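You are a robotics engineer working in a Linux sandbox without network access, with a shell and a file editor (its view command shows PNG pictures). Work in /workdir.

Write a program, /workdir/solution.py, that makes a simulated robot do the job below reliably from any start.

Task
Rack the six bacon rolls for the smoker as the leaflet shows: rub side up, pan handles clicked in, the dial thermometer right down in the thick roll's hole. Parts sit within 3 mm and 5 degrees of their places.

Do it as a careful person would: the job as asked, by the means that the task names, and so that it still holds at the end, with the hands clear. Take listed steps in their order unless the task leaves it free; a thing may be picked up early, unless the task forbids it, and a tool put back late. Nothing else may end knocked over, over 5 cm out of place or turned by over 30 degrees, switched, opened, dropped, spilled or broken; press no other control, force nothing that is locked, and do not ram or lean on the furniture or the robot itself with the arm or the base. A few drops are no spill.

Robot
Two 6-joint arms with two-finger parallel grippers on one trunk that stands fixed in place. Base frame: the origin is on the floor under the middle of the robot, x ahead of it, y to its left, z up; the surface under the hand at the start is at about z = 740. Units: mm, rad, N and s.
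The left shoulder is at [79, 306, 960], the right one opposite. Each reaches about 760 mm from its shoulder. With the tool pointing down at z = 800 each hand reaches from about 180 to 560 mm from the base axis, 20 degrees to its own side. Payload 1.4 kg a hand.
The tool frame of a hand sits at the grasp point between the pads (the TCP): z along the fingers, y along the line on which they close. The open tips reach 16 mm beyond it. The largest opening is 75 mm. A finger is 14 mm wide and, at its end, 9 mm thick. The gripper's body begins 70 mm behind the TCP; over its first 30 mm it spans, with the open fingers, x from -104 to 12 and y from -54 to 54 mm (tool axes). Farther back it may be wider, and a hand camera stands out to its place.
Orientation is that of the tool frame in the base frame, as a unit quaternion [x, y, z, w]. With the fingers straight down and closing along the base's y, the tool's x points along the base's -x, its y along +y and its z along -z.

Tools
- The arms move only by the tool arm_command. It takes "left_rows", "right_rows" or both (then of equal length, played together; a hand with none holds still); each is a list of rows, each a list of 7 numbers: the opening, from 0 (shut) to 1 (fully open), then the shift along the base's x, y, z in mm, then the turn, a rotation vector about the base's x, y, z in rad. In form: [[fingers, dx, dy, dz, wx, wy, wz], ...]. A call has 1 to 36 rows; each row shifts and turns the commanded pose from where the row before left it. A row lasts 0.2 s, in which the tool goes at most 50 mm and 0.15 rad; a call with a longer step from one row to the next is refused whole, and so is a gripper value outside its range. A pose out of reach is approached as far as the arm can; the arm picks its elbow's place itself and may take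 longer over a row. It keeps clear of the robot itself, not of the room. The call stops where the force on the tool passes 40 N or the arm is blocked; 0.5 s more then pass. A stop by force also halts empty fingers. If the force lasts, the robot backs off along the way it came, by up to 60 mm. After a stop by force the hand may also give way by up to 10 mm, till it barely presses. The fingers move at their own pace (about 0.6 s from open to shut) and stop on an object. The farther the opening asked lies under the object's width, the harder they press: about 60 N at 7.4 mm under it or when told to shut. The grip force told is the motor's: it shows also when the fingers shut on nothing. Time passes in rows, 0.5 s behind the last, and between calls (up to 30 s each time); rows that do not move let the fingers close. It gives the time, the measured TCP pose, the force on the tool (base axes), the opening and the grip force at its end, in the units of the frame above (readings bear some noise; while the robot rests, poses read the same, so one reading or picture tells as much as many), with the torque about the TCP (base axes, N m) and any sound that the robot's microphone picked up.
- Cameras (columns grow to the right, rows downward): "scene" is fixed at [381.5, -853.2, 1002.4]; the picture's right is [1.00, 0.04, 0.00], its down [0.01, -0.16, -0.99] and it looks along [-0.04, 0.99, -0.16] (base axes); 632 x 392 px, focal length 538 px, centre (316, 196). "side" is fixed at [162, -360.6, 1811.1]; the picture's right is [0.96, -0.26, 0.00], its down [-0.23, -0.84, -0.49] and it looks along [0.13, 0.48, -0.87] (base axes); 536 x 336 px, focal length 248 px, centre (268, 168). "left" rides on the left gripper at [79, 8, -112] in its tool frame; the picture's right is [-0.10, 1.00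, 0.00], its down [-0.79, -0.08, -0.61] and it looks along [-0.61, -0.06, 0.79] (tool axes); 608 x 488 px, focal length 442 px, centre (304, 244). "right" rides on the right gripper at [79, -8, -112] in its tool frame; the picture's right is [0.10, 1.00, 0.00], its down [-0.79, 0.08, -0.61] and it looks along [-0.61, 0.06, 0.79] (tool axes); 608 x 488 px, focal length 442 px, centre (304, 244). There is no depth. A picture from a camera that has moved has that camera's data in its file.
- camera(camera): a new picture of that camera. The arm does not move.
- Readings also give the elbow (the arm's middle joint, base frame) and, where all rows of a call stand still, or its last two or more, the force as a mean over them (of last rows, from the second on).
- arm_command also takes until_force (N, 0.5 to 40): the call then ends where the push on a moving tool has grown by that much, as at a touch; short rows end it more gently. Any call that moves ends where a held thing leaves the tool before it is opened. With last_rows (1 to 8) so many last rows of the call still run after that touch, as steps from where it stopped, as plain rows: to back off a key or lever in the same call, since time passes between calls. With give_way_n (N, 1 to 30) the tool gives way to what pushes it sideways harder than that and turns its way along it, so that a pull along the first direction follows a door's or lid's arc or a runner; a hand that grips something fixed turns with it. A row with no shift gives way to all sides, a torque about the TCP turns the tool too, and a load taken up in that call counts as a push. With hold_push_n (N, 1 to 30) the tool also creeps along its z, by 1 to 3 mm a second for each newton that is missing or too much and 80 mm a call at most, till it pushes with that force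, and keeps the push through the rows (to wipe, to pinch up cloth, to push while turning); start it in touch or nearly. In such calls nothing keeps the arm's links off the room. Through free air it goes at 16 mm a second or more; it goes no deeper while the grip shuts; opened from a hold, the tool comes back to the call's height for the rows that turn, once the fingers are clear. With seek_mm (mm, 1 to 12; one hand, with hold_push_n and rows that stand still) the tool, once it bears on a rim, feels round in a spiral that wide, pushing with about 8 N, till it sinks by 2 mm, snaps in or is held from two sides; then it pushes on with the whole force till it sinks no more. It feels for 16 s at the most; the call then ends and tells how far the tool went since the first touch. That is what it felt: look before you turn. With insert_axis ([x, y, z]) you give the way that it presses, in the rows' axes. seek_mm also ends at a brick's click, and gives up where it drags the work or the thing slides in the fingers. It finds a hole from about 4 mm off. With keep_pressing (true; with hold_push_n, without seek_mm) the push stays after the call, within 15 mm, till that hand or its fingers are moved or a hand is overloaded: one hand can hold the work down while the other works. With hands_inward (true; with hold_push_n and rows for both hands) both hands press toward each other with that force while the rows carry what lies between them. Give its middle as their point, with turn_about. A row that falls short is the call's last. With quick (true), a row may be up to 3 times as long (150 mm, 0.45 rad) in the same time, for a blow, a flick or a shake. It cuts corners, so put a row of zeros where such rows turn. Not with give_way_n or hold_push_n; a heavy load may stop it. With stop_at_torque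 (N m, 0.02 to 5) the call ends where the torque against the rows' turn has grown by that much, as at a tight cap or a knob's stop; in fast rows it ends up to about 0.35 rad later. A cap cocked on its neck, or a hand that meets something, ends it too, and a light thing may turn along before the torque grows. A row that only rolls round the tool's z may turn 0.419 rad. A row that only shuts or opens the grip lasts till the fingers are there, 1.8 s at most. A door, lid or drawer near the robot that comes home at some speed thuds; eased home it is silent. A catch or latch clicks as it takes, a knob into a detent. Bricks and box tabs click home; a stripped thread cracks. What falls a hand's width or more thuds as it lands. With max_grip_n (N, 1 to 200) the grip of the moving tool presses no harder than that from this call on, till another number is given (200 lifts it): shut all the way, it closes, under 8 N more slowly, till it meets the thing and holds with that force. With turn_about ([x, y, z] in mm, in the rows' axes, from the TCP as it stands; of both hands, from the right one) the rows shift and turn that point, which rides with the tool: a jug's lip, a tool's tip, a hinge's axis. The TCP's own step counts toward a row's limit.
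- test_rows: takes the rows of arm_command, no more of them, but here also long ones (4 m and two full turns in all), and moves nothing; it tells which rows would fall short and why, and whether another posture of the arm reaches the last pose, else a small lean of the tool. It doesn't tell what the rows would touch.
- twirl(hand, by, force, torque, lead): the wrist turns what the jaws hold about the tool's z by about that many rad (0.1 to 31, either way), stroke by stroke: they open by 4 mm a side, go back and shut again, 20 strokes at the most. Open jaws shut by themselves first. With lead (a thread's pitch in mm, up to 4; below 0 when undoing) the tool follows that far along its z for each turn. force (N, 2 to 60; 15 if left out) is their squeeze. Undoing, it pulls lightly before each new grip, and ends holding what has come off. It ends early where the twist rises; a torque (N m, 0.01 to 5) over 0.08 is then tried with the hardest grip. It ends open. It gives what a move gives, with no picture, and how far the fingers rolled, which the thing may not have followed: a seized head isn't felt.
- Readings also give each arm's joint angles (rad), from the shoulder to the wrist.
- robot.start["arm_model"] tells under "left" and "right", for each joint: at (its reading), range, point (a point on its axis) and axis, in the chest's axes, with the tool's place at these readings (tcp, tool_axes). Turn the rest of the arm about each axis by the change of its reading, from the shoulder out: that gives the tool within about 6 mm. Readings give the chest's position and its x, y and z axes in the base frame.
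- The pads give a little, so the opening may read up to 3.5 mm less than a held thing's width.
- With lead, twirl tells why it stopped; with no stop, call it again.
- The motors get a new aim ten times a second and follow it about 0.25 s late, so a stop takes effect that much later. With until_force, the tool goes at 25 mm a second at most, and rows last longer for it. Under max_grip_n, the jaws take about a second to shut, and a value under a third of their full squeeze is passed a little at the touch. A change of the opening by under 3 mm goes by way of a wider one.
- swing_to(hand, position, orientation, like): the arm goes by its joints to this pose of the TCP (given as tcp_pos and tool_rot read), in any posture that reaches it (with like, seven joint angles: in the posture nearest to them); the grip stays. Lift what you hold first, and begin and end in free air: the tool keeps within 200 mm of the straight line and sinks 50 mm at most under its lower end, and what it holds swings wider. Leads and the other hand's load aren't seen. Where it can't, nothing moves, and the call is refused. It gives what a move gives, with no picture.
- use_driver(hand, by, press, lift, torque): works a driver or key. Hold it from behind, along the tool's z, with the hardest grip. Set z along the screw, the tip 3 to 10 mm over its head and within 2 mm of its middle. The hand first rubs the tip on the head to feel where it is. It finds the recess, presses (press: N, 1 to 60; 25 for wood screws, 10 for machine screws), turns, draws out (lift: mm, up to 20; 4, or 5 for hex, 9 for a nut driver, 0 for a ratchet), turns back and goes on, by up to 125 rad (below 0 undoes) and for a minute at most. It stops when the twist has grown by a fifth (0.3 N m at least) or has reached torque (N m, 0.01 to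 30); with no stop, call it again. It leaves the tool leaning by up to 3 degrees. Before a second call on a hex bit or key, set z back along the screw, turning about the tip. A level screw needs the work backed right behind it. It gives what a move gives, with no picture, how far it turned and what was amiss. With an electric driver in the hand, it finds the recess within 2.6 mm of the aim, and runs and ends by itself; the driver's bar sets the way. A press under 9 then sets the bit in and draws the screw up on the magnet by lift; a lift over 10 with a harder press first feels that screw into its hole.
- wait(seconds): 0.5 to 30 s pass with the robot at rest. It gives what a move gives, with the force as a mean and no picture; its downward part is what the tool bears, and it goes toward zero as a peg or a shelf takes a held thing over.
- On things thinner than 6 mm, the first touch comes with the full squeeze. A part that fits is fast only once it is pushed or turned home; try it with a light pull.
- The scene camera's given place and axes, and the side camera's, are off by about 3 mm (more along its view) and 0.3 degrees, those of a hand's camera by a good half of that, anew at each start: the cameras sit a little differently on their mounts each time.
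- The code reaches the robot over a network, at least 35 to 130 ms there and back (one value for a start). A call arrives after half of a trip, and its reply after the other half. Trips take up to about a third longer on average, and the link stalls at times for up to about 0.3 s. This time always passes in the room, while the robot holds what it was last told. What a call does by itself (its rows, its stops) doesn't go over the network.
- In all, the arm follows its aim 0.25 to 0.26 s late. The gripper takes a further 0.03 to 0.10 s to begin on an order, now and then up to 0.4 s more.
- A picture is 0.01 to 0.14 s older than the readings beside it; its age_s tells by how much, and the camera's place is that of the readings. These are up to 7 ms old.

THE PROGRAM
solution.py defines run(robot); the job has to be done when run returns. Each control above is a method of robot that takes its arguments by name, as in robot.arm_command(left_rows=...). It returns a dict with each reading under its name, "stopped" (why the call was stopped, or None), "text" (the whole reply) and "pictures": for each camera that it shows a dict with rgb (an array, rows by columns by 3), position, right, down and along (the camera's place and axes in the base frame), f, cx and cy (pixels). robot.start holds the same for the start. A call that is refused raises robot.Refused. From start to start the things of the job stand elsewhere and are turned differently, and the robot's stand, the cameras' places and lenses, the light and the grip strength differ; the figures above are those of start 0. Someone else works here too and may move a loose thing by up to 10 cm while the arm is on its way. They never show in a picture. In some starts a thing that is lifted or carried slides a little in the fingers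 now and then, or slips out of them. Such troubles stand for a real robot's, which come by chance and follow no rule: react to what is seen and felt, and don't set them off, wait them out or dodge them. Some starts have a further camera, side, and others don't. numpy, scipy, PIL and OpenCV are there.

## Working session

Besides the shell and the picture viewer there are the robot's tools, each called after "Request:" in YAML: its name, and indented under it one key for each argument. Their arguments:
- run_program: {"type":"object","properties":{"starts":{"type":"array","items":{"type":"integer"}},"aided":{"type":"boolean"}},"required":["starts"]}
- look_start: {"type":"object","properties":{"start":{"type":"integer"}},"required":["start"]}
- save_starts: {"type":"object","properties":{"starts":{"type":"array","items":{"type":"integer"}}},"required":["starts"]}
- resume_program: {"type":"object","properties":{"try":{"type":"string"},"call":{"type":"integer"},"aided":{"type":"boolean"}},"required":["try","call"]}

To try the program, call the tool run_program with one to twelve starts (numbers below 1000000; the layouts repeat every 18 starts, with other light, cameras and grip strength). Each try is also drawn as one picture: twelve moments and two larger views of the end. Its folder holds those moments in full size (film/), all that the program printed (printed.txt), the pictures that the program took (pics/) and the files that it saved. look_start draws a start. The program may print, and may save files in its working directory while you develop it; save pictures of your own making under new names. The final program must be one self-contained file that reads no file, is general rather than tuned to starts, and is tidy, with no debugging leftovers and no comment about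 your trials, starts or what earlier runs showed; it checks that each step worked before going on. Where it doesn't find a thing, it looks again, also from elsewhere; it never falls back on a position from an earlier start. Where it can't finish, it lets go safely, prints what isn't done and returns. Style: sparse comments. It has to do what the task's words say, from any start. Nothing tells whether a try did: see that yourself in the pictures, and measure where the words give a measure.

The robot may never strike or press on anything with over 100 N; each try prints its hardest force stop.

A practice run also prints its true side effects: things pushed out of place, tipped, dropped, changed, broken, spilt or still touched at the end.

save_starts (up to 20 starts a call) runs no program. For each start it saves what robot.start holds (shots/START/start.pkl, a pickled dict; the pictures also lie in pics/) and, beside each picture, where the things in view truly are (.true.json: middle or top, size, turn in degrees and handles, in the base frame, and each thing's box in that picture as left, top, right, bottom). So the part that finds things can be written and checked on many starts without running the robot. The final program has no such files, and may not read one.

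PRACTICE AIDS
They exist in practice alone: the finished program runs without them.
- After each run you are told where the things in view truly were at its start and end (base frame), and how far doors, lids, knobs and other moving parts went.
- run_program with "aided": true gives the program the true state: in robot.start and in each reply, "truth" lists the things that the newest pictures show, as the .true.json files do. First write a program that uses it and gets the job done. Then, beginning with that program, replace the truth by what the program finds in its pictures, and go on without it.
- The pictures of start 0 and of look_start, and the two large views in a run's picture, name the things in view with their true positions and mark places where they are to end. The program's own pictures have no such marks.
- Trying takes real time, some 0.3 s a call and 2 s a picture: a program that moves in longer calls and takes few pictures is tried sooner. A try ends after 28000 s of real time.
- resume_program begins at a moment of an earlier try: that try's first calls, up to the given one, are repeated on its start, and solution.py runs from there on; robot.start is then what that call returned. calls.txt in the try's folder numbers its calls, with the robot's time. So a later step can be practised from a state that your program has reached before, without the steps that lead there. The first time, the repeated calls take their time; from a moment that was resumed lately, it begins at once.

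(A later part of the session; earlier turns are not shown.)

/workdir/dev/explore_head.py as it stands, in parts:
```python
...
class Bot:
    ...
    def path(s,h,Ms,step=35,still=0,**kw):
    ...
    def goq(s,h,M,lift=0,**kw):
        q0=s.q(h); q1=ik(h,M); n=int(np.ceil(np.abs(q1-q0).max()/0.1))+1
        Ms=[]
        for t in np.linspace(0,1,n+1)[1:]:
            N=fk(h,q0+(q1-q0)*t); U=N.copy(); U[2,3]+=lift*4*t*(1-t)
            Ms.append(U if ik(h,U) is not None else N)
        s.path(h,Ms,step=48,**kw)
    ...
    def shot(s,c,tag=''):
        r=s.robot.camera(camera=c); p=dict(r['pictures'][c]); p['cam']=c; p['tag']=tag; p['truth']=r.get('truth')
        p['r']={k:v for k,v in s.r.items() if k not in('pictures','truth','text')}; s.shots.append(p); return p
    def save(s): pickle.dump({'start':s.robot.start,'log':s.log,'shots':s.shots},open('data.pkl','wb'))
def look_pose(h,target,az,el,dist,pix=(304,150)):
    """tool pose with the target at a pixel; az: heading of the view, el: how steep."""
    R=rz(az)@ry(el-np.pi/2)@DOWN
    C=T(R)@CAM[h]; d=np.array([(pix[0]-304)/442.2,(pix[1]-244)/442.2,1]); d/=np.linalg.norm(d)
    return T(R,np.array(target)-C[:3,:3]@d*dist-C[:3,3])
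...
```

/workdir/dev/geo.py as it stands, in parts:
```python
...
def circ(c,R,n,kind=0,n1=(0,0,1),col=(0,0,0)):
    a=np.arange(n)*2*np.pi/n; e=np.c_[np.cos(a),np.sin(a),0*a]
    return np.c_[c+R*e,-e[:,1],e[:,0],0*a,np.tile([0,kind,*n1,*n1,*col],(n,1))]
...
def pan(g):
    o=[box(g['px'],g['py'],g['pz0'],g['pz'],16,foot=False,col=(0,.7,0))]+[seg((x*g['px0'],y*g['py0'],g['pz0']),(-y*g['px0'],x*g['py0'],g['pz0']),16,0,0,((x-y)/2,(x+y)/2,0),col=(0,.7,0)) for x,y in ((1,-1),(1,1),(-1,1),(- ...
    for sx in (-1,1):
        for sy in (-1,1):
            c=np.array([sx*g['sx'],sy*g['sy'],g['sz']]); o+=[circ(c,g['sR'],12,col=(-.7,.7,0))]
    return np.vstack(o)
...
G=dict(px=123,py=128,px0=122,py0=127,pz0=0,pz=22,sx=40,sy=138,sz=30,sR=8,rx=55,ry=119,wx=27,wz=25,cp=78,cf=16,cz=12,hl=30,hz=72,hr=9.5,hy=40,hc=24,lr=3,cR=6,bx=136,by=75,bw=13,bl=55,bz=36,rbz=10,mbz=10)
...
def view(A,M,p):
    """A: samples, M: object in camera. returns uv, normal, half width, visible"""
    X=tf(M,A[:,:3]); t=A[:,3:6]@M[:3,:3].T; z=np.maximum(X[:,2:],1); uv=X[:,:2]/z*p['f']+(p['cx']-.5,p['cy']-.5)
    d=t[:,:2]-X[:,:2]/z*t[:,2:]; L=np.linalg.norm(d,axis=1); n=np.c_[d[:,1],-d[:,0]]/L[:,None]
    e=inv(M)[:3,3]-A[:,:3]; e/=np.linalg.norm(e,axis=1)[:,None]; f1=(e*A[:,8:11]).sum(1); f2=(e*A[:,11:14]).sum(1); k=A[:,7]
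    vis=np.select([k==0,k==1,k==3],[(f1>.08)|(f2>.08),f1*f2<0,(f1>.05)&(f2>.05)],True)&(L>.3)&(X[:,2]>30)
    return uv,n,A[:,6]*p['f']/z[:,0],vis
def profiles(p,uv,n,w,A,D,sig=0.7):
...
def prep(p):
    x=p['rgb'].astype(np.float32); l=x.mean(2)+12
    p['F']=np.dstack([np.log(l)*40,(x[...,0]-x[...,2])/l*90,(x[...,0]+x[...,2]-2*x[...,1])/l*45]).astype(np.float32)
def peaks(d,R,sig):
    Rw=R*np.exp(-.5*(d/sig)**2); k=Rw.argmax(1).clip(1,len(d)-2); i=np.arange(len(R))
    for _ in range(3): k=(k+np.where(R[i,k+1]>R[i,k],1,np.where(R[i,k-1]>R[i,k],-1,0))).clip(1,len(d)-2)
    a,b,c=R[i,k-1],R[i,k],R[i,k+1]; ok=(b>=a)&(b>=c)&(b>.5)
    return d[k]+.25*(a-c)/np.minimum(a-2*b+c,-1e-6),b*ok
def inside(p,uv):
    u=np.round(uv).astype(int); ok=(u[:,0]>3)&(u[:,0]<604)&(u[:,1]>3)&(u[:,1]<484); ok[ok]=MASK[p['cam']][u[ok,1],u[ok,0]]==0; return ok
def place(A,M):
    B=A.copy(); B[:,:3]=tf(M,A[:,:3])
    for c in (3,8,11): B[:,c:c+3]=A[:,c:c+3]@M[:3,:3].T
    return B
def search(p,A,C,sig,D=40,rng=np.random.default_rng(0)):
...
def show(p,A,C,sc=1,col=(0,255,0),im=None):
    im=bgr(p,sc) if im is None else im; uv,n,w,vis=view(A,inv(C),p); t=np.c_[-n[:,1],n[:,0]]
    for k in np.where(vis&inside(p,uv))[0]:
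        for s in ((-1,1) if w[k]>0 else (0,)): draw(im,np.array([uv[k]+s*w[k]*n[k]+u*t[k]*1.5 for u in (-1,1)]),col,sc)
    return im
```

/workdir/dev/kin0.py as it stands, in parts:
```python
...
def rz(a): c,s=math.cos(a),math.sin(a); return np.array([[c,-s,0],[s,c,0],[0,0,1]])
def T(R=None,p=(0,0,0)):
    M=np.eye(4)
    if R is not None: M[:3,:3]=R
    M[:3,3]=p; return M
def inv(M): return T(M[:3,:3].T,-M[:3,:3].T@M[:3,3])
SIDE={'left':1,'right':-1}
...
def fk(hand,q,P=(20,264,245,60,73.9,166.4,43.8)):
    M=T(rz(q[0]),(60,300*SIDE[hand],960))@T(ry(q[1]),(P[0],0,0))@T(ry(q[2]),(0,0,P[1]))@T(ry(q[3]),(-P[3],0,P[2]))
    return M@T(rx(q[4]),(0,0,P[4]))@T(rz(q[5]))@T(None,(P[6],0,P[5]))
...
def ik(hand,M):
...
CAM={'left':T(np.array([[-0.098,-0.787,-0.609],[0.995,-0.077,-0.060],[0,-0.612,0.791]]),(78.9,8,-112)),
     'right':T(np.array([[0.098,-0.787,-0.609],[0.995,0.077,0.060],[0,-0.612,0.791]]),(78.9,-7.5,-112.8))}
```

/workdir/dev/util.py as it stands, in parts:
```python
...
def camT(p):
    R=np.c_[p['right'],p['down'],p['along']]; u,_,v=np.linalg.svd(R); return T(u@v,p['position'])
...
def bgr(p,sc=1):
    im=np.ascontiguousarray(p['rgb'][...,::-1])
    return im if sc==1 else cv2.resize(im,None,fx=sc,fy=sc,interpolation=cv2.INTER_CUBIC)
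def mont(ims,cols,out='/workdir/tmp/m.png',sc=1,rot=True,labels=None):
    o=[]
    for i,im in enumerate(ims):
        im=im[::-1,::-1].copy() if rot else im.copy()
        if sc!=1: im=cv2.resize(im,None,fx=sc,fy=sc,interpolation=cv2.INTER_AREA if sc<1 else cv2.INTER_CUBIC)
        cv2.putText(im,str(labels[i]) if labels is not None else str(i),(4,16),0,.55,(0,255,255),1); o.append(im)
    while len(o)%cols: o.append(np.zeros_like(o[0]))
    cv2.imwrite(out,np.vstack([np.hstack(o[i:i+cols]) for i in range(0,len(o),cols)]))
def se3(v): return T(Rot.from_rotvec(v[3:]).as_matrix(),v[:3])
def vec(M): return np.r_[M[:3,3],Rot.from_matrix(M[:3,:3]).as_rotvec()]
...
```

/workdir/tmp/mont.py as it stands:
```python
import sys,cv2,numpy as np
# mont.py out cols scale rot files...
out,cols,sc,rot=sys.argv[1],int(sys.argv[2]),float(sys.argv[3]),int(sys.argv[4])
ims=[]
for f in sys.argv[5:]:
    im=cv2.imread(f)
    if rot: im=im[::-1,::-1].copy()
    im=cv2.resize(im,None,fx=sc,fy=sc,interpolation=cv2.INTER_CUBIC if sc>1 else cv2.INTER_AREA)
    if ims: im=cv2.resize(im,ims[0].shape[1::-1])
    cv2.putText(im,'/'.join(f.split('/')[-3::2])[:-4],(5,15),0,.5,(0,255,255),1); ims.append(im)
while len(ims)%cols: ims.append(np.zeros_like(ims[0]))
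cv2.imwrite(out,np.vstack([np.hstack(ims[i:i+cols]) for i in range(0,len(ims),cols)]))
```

```bash
cd /workdir; grep -A1 "grip\|^    \[" runs/006_start3/printed.txt | cut -c1-250 | tail -32; cat > tmp/l.py <<'E'
import sys; sys.path.insert(0,'dev')
from util import *
S=pickle.load(open('runs/006_start3/data.pkl','rb'))['shots']
print([(i,p['cam'][0],p['tag']) for i,p in enumerate(S)])
idx=[i for i,p in enumerate(S) if p['tag'] in('hand','held') and p['cam']!='scene']
mont([bgr(S[i]) for i in idx],3,labels=idx,sc=.85)
E
python3 tmp/l.py
```

```text
grip 74.7 0.1
left err [-0.1  0.7 -2. ] [-0.2  0.1 -0. ] F [0.6, -0.4, -0.3] 74.7 0.1
--
grip 75.0 0.0
grip 56.1 0.0
grip 38.0 0.1
grip 18.8 0.0
grip 0.2 45.0
grip 74.9 0.1
right err [-0.1 -0.8 -0.6] [-0.1  0.2 -0.1] F [0.8, 0.5, -1.5] 74.9 0.0
--
grip 74.7 0.1
left err [1.  1.1 0.7] [ 0.2 -0.  -0.4] F [-1.7, -0.2, 1.2] 74.7 0.1
grip 42.5 16.6
left err [-0.1 -0.7  0. ] [ 0.3 -0.2  0.2] F [0.0, -0.3, -2.5] 42.6 15.7
--
    ["stopped in row 6 (left hand): the force on the tool changed by as much as was asked; the commanded pose now lies on the row's line, as far along as the tool got"]
left err [ 0.1  0.6 10.7] [0.3 0.5 0.1] F [-0.6, 0.3, -0.4] 42.6 16.0
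--
grip 74.8 0.1
left err [-1.1  0.  -0.7] [-0.1 -0.3  0.1] F [2.3, -0.6, 0.5] 74.8 0.0
--
grip 74.8 0.1
left err [ 0.9 -0.2  0. ] [ 0.2 -0.1 -0.2] F [1.0, 0.0, 0.2] 74.8 0.1
grip 53.7 17.4
left err [ 1.  -0.8 -2.7] [-0.3 -0.1 -0.2] F [0.2, -0.5, -3.2] 53.7 17.0
--
    ["stopped in row 7 (left hand): the force on the tool changed by as much as was asked; the commanded pose now lies on the row's line, as far along as the tool got"]
left err [-0.9  0.4  9.7] [0.2 0.  0.2] F [-2.0, 1.4, -0.2] 53.7 17.5
--
grip 74.9 0.1
left err [ 1.2  0.5 -2.9] [0.  0.1 0.1] F [-0.8, 0.5, 0.0] 74.9 0.0
[(0, 'l', 'pan'), (1, 'l', 'pan'), (2, 'l', 'pan'), (3, 'l', 'pan'), (4, 'l', 'pan'), (5, 'l', 'socket'), (6, 'l', 'socket'), (7, 'l', 'socket'), (8, 'l', 'socket'), (9, 'l', 'open'), (10, 'l', 'open'), (11, 'l', 'open'), (12, 'l', 'open'), (13, 'l', 'open'), (14, 'r', 'pan'), (15, 'r', 'pan'), (16, 'r', 'pan'), (17, 'r', 'pan'), (18, 'r', 'pan'), (19, 'r', 'socket'), (20, 'r', 'socket'), (21, 'r', 'socket'), (22, 'r', 'socket'), (23, 'r', 'open'), (24, 'r', 'open'), (25, 'r', 'open'), (26, 'r', 'open'), (27, 'r', 'open'), (28, 'l', 'pre'), (29, 'l', 'held'), (30, 'l', 'pre'), (31, 'l', 'held'), (32, 'l', 'slim'), (33, 'l', 'slim'), (34, 'l', 'slim'), (35, 'l', 'slim'), (36, 'l', 'slim'), (37, 'l', 'slim'), (38, 'l', 'slim'), (39, 'l', 'slim'), (40, 'l', 'slim'), (41, 'l', 'slim'), (42, 'l', 'thick'), (43, 'l', 'thick'), (44, 'l', 'thick'), (45, 'l', 'thick'), (46, 'l', 'thick'), (47, 'l', 'thick'), (48, 'l', 'thick'), (49, 'l', 'thick'), (50, 'l', 'thick'), (51, 'l', 'thick'), (52, 'r', 'slim'), (53, 'r', 'slim'), (54, 'r', 'slim'), (55, 'r', 'slim'), (56, 'r', 'slim'), (57, 'r', 'slim'), (58, 'r', 'slim'), (59, 'r', 'thick'), (60, 'r', 'thick'), (61, 'r', 'thick'), (62, 'r', 'thick'), (63,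 'r', 'thick'), (64, 'r', 'thick'), (65, 'r', 'thick'), (66, 'r', 'thick'), (67, 'r', 'thick'), (68, 'r', 'hand'), (69, 'r', 'hand'), (70, 'r', 'hand'), (71, 'r', 'hand'), (72, 's', 'hand')]
```

View /workdir/tmp/m.png

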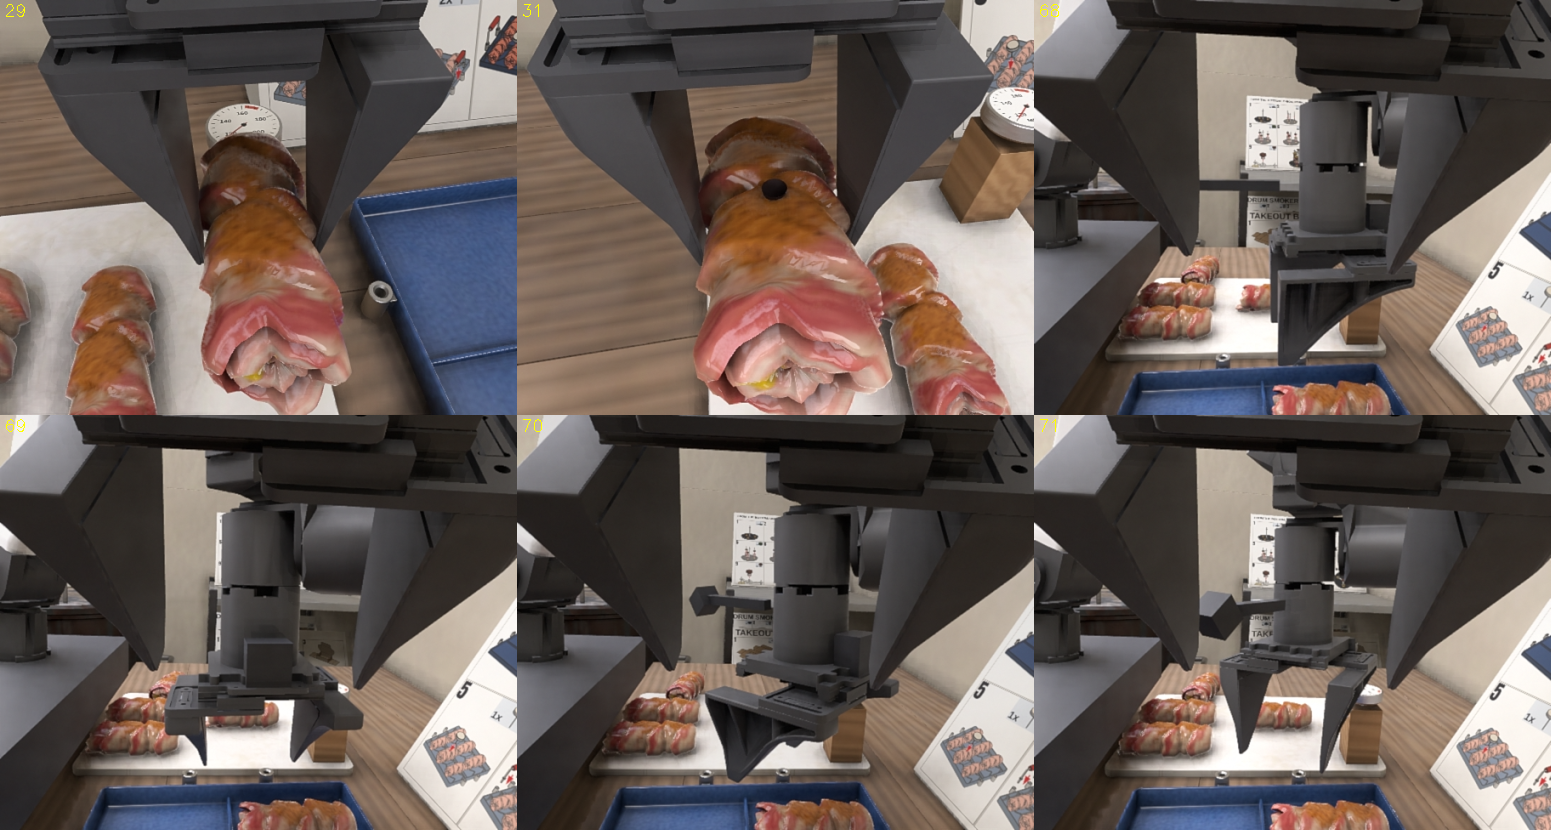

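```bash
cd /workdir; cat > dev/ba.py <<'E'
from geo import *
ASG=np.r_[[.05]*6,[20]*3,[1.8,1.8,1.8,.004,.004,.004],[.015]*4]
def armcam(h,q,th):
    M=fk(h,q); g=np.array([(fk(h,q+v)[2,3]-M[2,3])*1e4/300 for v in np.eye(6)[1:5]*1e-4])
    return T(None,th[6:9])@fk(h,q+th[:6]+np.r_[0,g*th[15:19],0])@se3(th[9:15])@CAM[h]
LOC=np.array([.5,.5,.5,.002,.002,.002])
def bundle(S,OB,G,fixed,extra=None,its=(8,6,5,4,3,2.5,2,1.5,1.5,1.5)):
    for p in S: prep(p)
    keys=list(G); g0=np.array([G[k] for k in keys],float); NG=len(keys); NO=3*len(OB); NA=len(ASG)
    def scene(x):
        g=dict(zip(keys,g0+x[:NG])); o=x[NG:NG+NO].reshape(-1,3)
        return np.vstack([place(f(g),T(rz(np.radians(c[3]+e[2])),(c[0]+e[0],c[1]+e[1],c[2]))) for (f,c),e in zip(OB,o)])
    x=np.zeros(NG+NO); A=scene(x); C0=[camT(p) for p in S]; Q=[ik(p['cam'],c@inv(CAM[p['cam']])) for p,c in zip(S,C0)]
    sig=np.array([7,7,7,.04,.04,.04]); th={h:np.zeros(NA) for h in SIDE}
    Cs=[search(p,A,search(p,A,C,sig,50),sig/2,20) for p,C in zip(S,C0)]
    sg=np.r_[np.where(np.isin(keys,fixed),.05,4),.01,.01,.01,np.full(NO-3,.5)]; n0=len(x); n1=n0+2*NA
    for it,s in enumerate(its):
        A=scene(x); dA=[scene(x+e*.01) for e in np.eye(n0)]; N=n1+6*len(S); H=np.zeros((N,N)); b=np.zeros(N); rs=[]; le=[]
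        H[range(n1),range(n1)]+=1/np.r_[sg,ASG,ASG]**2; b[:n1]-=np.r_[x/sg**2,th['left']/ASG**2,th['right']/ASG**2]
        for k,p in enumerate(S):
            h=p['cam']; K=armcam(h,Q[k],th[h])
            if it in (3,4): Cs[k]=search(p,A,K,sig/(5 if it==3 else 10),12)
            Kt=K@inv(CAM[h]); er=lambda K,C:vec(inv(K@inv(CAM[h]))@C@inv(CAM[h])); e0=er(K,Cs[k]); le.append(e0)
            J=np.stack([(er(armcam(h,Q[k],th[h]+v),Cs[k])-e0)*1e5 for v in np.eye(NA)*1e-5]+[(er(K,Cs[k]@se3(v))-e0)*1e5 for v in np.eye(6)*1e-5],1)
            ic=np.r_[n1+6*k:n1+6*k+6]; ia=np.r_[n0+NA*(h=='right')+np.arange(NA),ic]; L=LOC*(4 if it<2 else 1); W=1/L**2/(1+((e0/L)**2).sum()/20*(it>0))
            H[np.ix_(ia,ia)]+=J.T@(J*W[:,None]); b[ia]-=J.T@(W*e0)
            M=inv(Cs[k]); uv,n,w,vis=view(A,M,p); ok=vis&inside(p,uv); uv,n,w=uv[ok],n[ok],w[ok]; ix=np.r_[:n0,ic]
            if ok.sum()<5: rs.append(0); continue
            e,q=peaks(*profiles(p,uv,n,w,A[ok],12),s*1.5)
            J=np.stack([((view(B[ok],M,p)[0]-uv)*n).sum(1)*100 for B in dA]+[((view(A[ok],inv(Cs[k]@se3(v)),p)[0]-uv)*n).sum(1)*1e4 for v in np.eye(6)*1e-4],1)
            W=np.minimum(q,2)/2/(1+(e/(s/2))**2)**2/.6**2; H[np.ix_(ix,ix)]+=J.T@(J*W[:,None]); b[ix]+=J.T@(W*e); rs.append(np.median(abs(e)))
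        dx=np.linalg.solve(H,b); x+=dx[:n0]; th['left']+=dx[n0:n0+NA]; th['right']+=dx[n0+NA:n1]; Cs=[C@se3(v) for C,v in zip(Cs,dx[n1:].reshape(-1,6))]
    print(np.array(rs)); print({k:round(float(v),1) for k,v in zip(keys,g0+x[:NG]) if k not in fixed}); print(x[NG:].reshape(-1,3).ravel())
    for h in SIDE: print(h,np.where(ASG<1,np.degrees(th[h]),th[h]),np.array([e for e,p in zip(le,S) if p['cam']==h]).std(0)*[1,1,1,57,57,57])
    return Cs,th,scene(x),np.array(le)
E
cat > tmp/j.py <<'E'
import sys; sys.path.insert(0,'dev')
from ba import *
import geo
def pan2(g):
    o=[pan(g)]
    for sx in (-1,1):
        for sy in (-1,1): o+=[circ((sx*g['sx'],sy*g['sy'],g['sz2']),g['sr'],10,col=(.9,0,0))]
    return np.vstack(o)
G.update(sz2=28,sr=3.5,px0=120,py0=126,sy=138.8,sR=7.5,sz=29)
S=pickle.load(open('runs/006_start3/data.pkl','rb'))['shots'][:72]
OB=[(pan2,(315,42,740,0)),(rack,(230,-267,750,1)),(rack,(368,-265,750,1)),(handle,(463,-189,754,1)),(handle,(465,-339,754,1)),(rboard,(328,-266,740,1)),(mboard,(310,345,740,-2))]
Cs,th,A,le=bundle(S,OB,G,['rx','ry','wx','cp','hy','hl','lr','hr','bw','bl','bx','by'])
pickle.dump((Cs,th),open('tmp/C3.pkl','wb'))
print((np.abs(le/LOC).max(1)).round(1))
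idx=[5,6,19,20]
mont([show(S[i],A,Cs[i],2)[60:560,250:1050] for i in idx],2,labels=idx)
E
time python3 tmp/j.py
```

```text
[0.19 0.17 0.2  0.2  0.2  0.31 0.23 0.29 0.24 0.26 0.3  0.89 1.41 1.11 0.32 0.36 0.18 0.2  0.2  0.41 0.28 0.3  0.28 0.28 0.32 0.82 1.11 1.32 0.19 0.45 0.16 2.7  0.29
 0.25 0.25 0.4  0.24 0.33 0.37 0.38 0.63 0.36 0.13 0.22 0.32 0.42 0.31 0.32 0.31 0.3  0.45 0.4  0.3  0.42 0.31 0.5  0.84 0.33 0.15 0.24 0.49 0.31 0.34 0.08 0.49 0.41
 0.68 0.3  0.6  0.57 0.55 0.45]
{'px': 123.0, 'py': 128.0, 'px0': 122.4, 'py0': 126.4, 'pz0': 0.9, 'pz': 22.6, 'sx': 40.0, 'sy': 139.0, 'sz': 28.8, 'sR': 7.4, 'wz': 25.1, 'cf': 16.9, 'cz': 11.8, 'hz': 71.4, 'hc': 23.4, 'cR': 5.7, 'bz': 34.9, 'rbz': 8.8, 'mbz': 9.5, 'sz2': 28.1, 'sr': 3.0}
[-0.    0.   -0.    0.18 -0.4  -0.23  0.17 -0.31 -0.25  0.31 -0.17 -0.3   0.23  0.1  -0.06  0.24 -0.16 -0.16 -0.02  0.43 -0.  ]
left [  0.08  -0.9    0.22  -3.41   0.44   0.84 -10.04   0.73   4.05   0.34  -0.55   0.05  -0.3    0.06   0.01  -0.76  -0.8    0.22   0.03] [0.74 0.51 0.65 0.11 0.13 0.12]
right [ 0.11 -0.98  0.26  0.28  1.48  1.5   1.62 -0.1  -2.85 -3.6  -0.82  0.49  0.05  0.07  0.02 -0.87  0.   -0.52  0.63] [0.71 0.66 0.61 0.12 0.12 0.15]
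[3.4 2.3 1.8 2.3 2.3 1.  0.8 1.2 0.8 3.  2.5 2.3 2.2 2.6 2.5 2.2 1.9 2.1 3.4 0.6 0.9 2.3 1.9 2.4 2.1 1.8 2.4 2.  1.1 2.2 2.5 0.4 1.2 2.3 1.9 0.8 0.5 1.6 2.  2.5 0.5 1.7
 3.1 2.1 1.9 1.2 1.5 2.8 2.2 1.  2.7 1.1 1.5 2.1 1.9 2.3 2.  1.1 2.3 1.2 1.6 3.5 1.  1.3 1.8 2.8 1.8 0.9 1.3 1.6 1.3 1.4]
real	0m33.067s
user	0m47.932s
sys	0m1.840s
```

View /workdir/tmp/m.png

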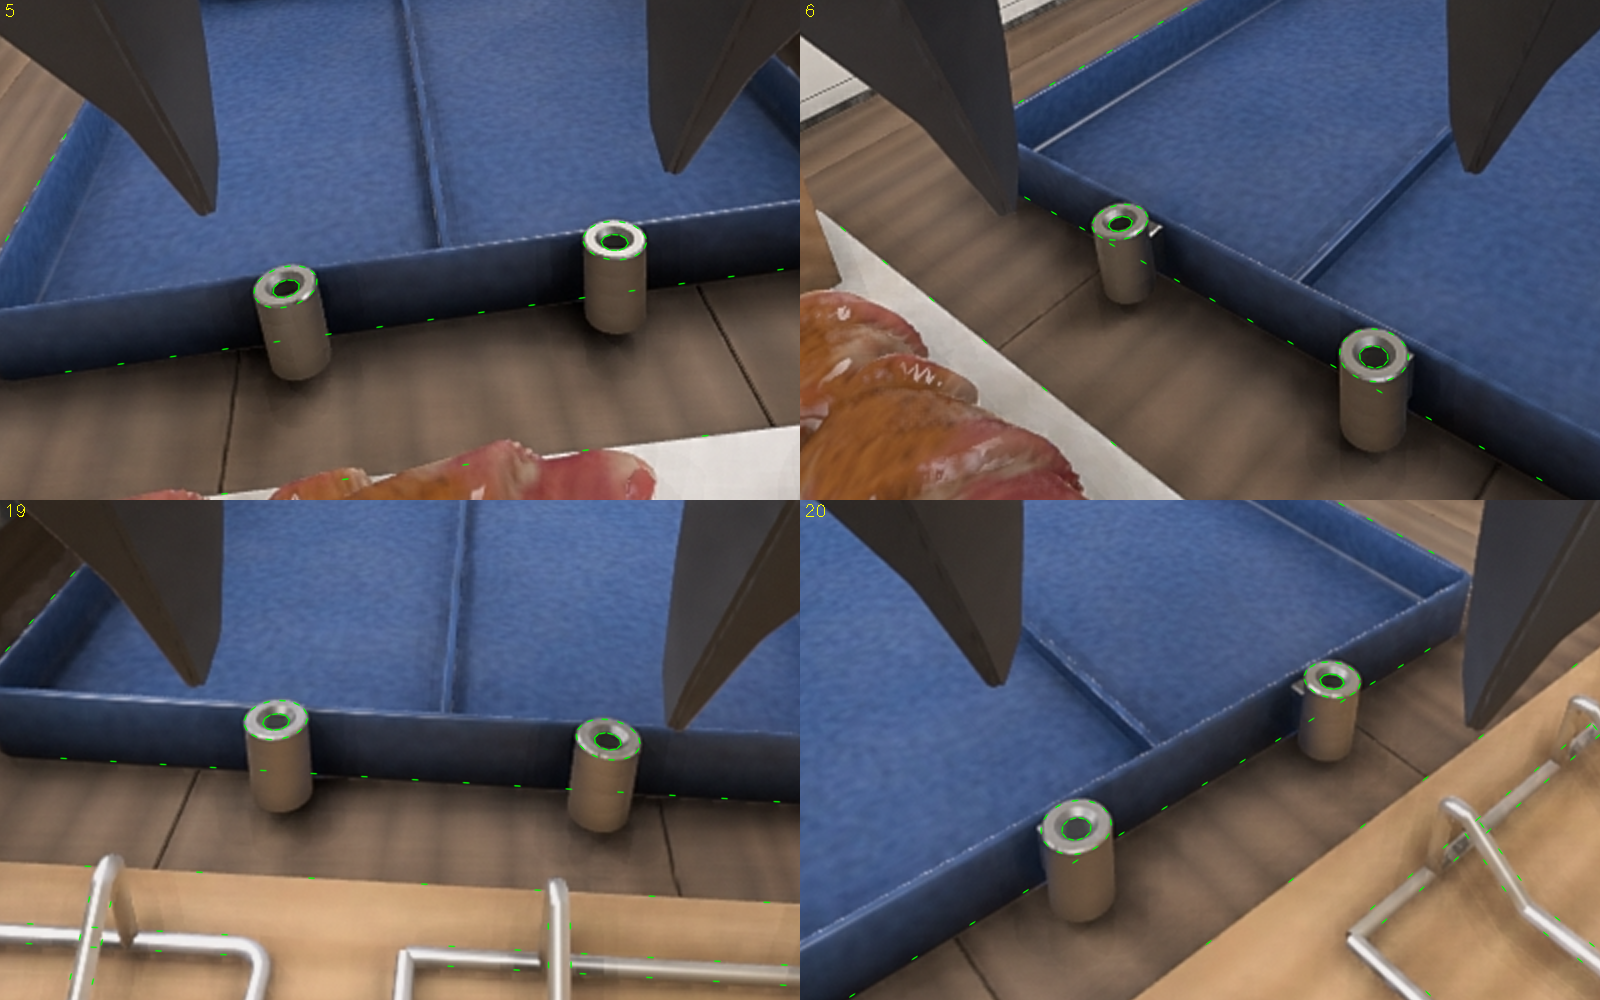

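```bash
cd /workdir; cat > tmp/x.py <<'E'
def run(robot):
    b=Bot(robot); D=np.radians
    try:
        for y,z,el,dist in [(-135,790,70,185),(-135,790,60,175),(-130,790,80,200),(-135,795,55,165),(-35,790,65,180),(65,790,65,180),(-135,900,50,180),(-35,900,50,180)]:
            x=547+(z-740)*0.58
            M=look_pose('right',(x,y,z),0,D(el),dist,(304,170)); print(M[:3,3])
            if ik('right',M) is None: continue
            b.goq('right',M,lift=0,still=2); b.shot('right','leaf')
    finally: b.save()
E
cat dev/kin0.py dev/explore_head.py tmp/x.py > solution.py; python3 - <<'E'
import json,glob,pickle
for p in pickle.load(open('/workdir/runs/006_start3/data.pkl','rb'))['shots']:
    l=[t for t in p['truth'] if 'leaf' in t['name']]
    if l: print(l); break
import sys; sys.path.insert(0,'/workdir')
from solution import *
for y,z,el,dist in [(-135,790,70,185),(-135,790,60,175),(-130,790,80,200),(-135,795,55,165),(-135,900,50,180)]:
    x=547+(z-740)*0.58; M=look_pose('right',(x,y,z),0,np.radians(el),dist,(304,170))
    P=np.array([[0,0,16,1],[-104,0,-52,1],[-104,0,-110,1]])@M.T; print(M[:3,3].round(),[(round((547+(p[2]-740)*.58-p[0])*.865)) for p in P])
E
```

```text
[{'name': 'leaflet', 'centre': [622.0, 13.0, 873.0], 'size': [420.0, 193.0, 265.0], 'yaw': -90.0, 'tilt': 0, 'foot_top_z': [740.0, 1005.0]}]
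[ 551. -136.  834.] [32, 17, 61]
[ 552. -136.  824.] [24, 31, 81]
[ 550. -132.  850.] [42, 7, 44]
[ 561. -135.  822.] [15, 32, 85]
[ 606. -136.  931.] [30, 59, 113]
```

```bash
cd /workdir; sed -i 's/x=547+/x=527+/; s/(-130,790,80,200),(-135,795,55,165),/(-130,790,75,200),(-120,795,55,180),/' tmp/x.py; cat dev/kin0.py dev/explore_head.py tmp/x.py > solution.py
```

```text
(no output)
```

Request:
run_program:
  starts: [3]
  aided: true

```text
start 3: the program ran to its end; ended at 17 s after 14 calls; force stops 0; side effects: none; picture: runs/007_start3/film.png
truly, at the start (base frame, mm): blue drip pan middle [315.0, 42.0, 755.0], turned -90.0 degrees; wire cradle rack middle [230.0, -267.0, 763.0], turned -89.0 degrees; wire cradle rack middle [368.0, -265.0, 763.0], turned -89.0 degrees; slim bacon roll middle [229.0, 455.0, 768.0], turned -12.0 degrees; slim bacon roll middle [208.0, 348.0, 768.0], turned -95.0 degrees; slim bacon roll middle [208.0, 266.0, 768.0], turned -91.0 degrees; slim bacon roll middle [342.0, 262.0, 768.0], turned -94.0 degrees; slim bacon roll middle [347.0, 341.0, 768.0], turned -89.0 degrees; thick bacon roll middle [353.0, 423.0, 773.0], turned -93.0 degrees; dial meat thermometer middle [442.0, 250.0, 798.0], turned -92.0 degrees; red pan handle middle [463.0, -189.0, 795.0], turned 1.0 degrees; red pan handle middle [465.0, -339.0, 795.0], turned 1.0 degrees; rack board middle [328.0, -266.0, 758.0], turned -89.0 degrees; white meat board middle [310.0, 345.0, 780.0], turned -92.0 degrees
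truly, at the end (base frame, mm): blue drip pan middle [315.0, 42.0, 755.0], turned -90.0 degrees; wire cradle rack middle [230.0, -267.0, 763.0], turned -89.0 degrees; wire cradle rack middle [368.0, -265.0, 763.0], turned -89.0 degrees; slim bacon roll middle [229.0, 455.0, 768.0], turned -12.0 degrees; slim bacon roll middle [208.0, 348.0, 768.0], turned -95.0 degrees; slim bacon roll middle [208.0, 266.0, 768.0], turned -91.0 degrees; slim bacon roll middle [342.0, 262.0, 768.0], turned -94.0 degrees; slim bacon roll middle [347.0, 341.0, 768.0], turned -89.0 degrees; thick bacon roll middle [353.0, 423.0, 773.0], turned -93.0 degrees; dial meat thermometer middle [442.0, 250.0, 798.0], turned -92.0 degrees; red pan handle middle [463.0, -189.0, 795.0], turned 1.0 degrees; red pan handle middle [465.0, -339.0, 795.0], turned 1.0 degrees; leaflet middle [622.0, 13.0, 873.0], turned -90.0 degrees; white meat board middle [310.0, 345.0, 780.0], turned -92.0 degrees; rack board middle [328.0, -266.0, 758.0], turned -89.0 degrees
[ 531.12996697 -136.09662866  834.38574028]
right err [-1.3 -0.4  0.3] [0.1 0.1 0.2] F [-1.6, -0.3, -0.7] 75.0 0.0
[ 532.28295026 -135.63194603  824.11546357]
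right err [ 0.2 -0.2 -0.8] [ 0.1  0.2 -0.2] F [0.3, 1.4, -1.0] 75.0 0.0
[ 524.85146153 -131.79365261  847.32386609]
right err [0.9 0.3 1.4] [-0.2 -0.5  0.1] F [-2.1, 0.0, 0.1] 75.0 0.1
[ 527.84468005 -120.86428735  829.17753075]
right err [-1.8 -0.4 -2.2] [0.1 0.4 0. ] F [-0.3, -0.4, -0.6] 75.0 0.1
[531.35134608 -35.86428735 829.05099698]
right err [2.  0.2 1.6] [-0.  -0.4  0.2] F [-2.2, -1.4, 0.2] 75.0 0.0
[531.35134608  64.13571265 829.05099698]
[ 585.88408684 -135.86428735  931.34082545]
right err [-0.7 -0.8  1.7] [-0.   0.3 -0.3] F [0.6, 0.0, 1.0] 75.0 0.0
[585.88408684 -35.86428735 931.34082545]
right err [ 1.6  2.2 -0.5] [0.3 0.  0.2] F [-1.8, -1.5, 0.0] 75.0 0.0
```

```bash
cd /workdir; R=$(ls -d runs/* | tail -1); python3 tmp/mont.py tmp/m.png 4 0.6 1 $(ls $R/pics/*right.png | grep -v 000_)
```

```text
(no output)
```

View /workdir/tmp/m.png

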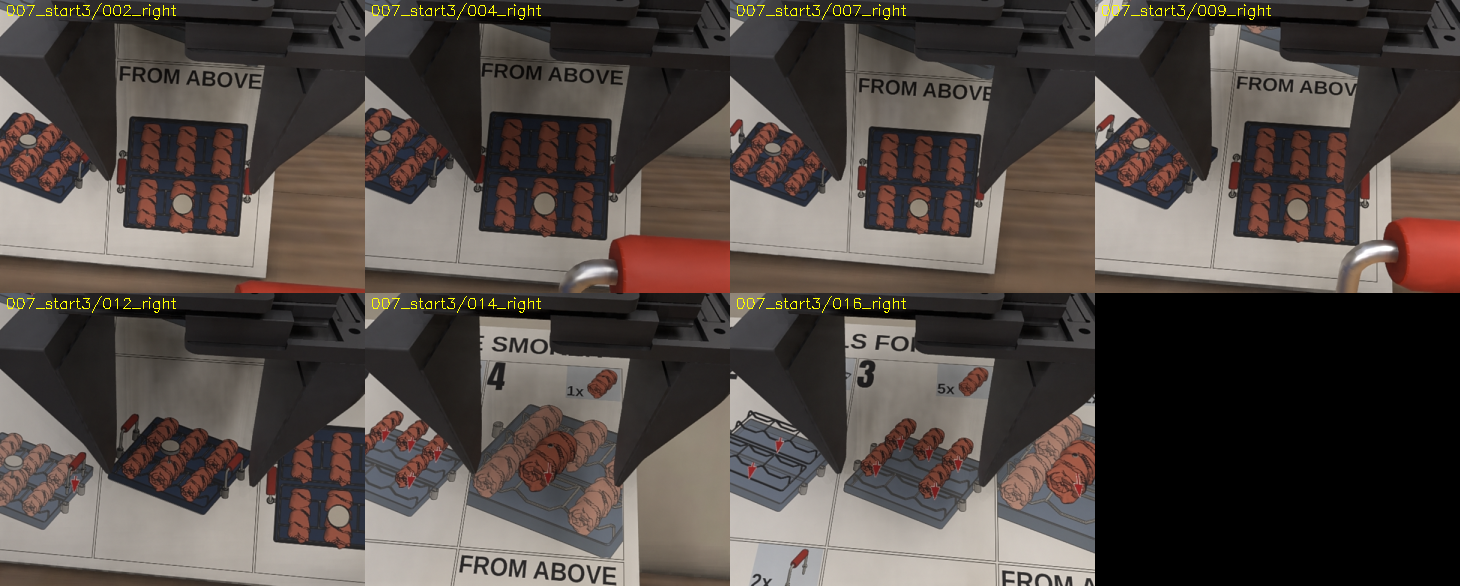

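```bash
cd /workdir; cat > tmp/n.py <<'E'
import cv2,numpy as np
out=[]
for f,c in [('002',[(218,196),(414,206),(399,393),(206,380)]),('004',[(209,188),(412,198),(404,399),(191,386)]),('007',[(232,212),(419,221),(404,394),(222,382)])]:
    im=cv2.imread(f'runs/007_start3/pics/{f}_right.png')[::-1,::-1].copy()
    g=cv2.cvtColor(im,cv2.COLOR_BGR2GRAY).astype(np.float32); c=np.array(c,float); L=[]
    for i in range(4):
        a,b=c[i],c[(i+1)%4]; t=(b-a)/np.linalg.norm(b-a); n=np.array([t[1],-t[0]]); P=[]
        for s in np.r_[np.linspace(.06,.22,10),np.linspace(.78,.94,10)] if i%2 else np.r_[np.linspace(.05,.1,5),np.linspace(.3,.4,6),np.linspace(.6,.7,6),np.linspace(.9,.95,5)]:
            d=np.arange(-6,6,.25); q=(a+s*(b-a)+d[:,None]*n).astype(np.float32); v=cv2.remap(g,q[None,:,0],q[None,:,1],cv2.INTER_CUBIC)[0]
            P.append(q[np.argmax(np.gradient(v))])
        vx,vy,x,y=cv2.fitLine(np.array(P),cv2.DIST_HUBER,.3,.01,.01).ravel(); L.append(np.cross([x,y,1],[x+vx*100,y+vy*100,1]))
    K=np.array([np.cross(L[i-1],L[i]) for i in range(4)]); K=(K[:,:2]/K[:,2:]).astype(np.float32)
    S=4; H=cv2.getPerspectiveTransform(K,((np.array([(-128,-123),(128,-123),(128,123),(-128,123)])+(160,135))*S).astype(np.float32))
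    out.append(cv2.warpPerspective(im,H,(320*S,270*S),flags=cv2.INTER_CUBIC).astype(np.float32))
m=np.mean(out,0); m=(255*(m/200).clip(0,1)**.6).astype(np.uint8)
for v in range(-120,121,10):
    y=(v+135)*S; cv2.line(m,(0,y),(40,y),(0,0,255)); cv2.putText(m,str(v),(42,y+4),0,.4,(0,0,255)); cv2.line(m,(470,y),(485,y),(0,255,255))
    x=(v+160)*S; cv2.line(m,(x,0),(x,25),(0,0,255))
for v in (-60.5,60.5):
    for u in (-78,0,78): cv2.rectangle(m,(int((u-21.5+160)*S),int((v-51+135)*S)),(int((u+21.5+160)*S),int((v+51+135)*S)),(0,255,0))
cv2.imwrite('tmp/m.png',m)
E
python3 tmp/n.py
```

```text
(no output)
```

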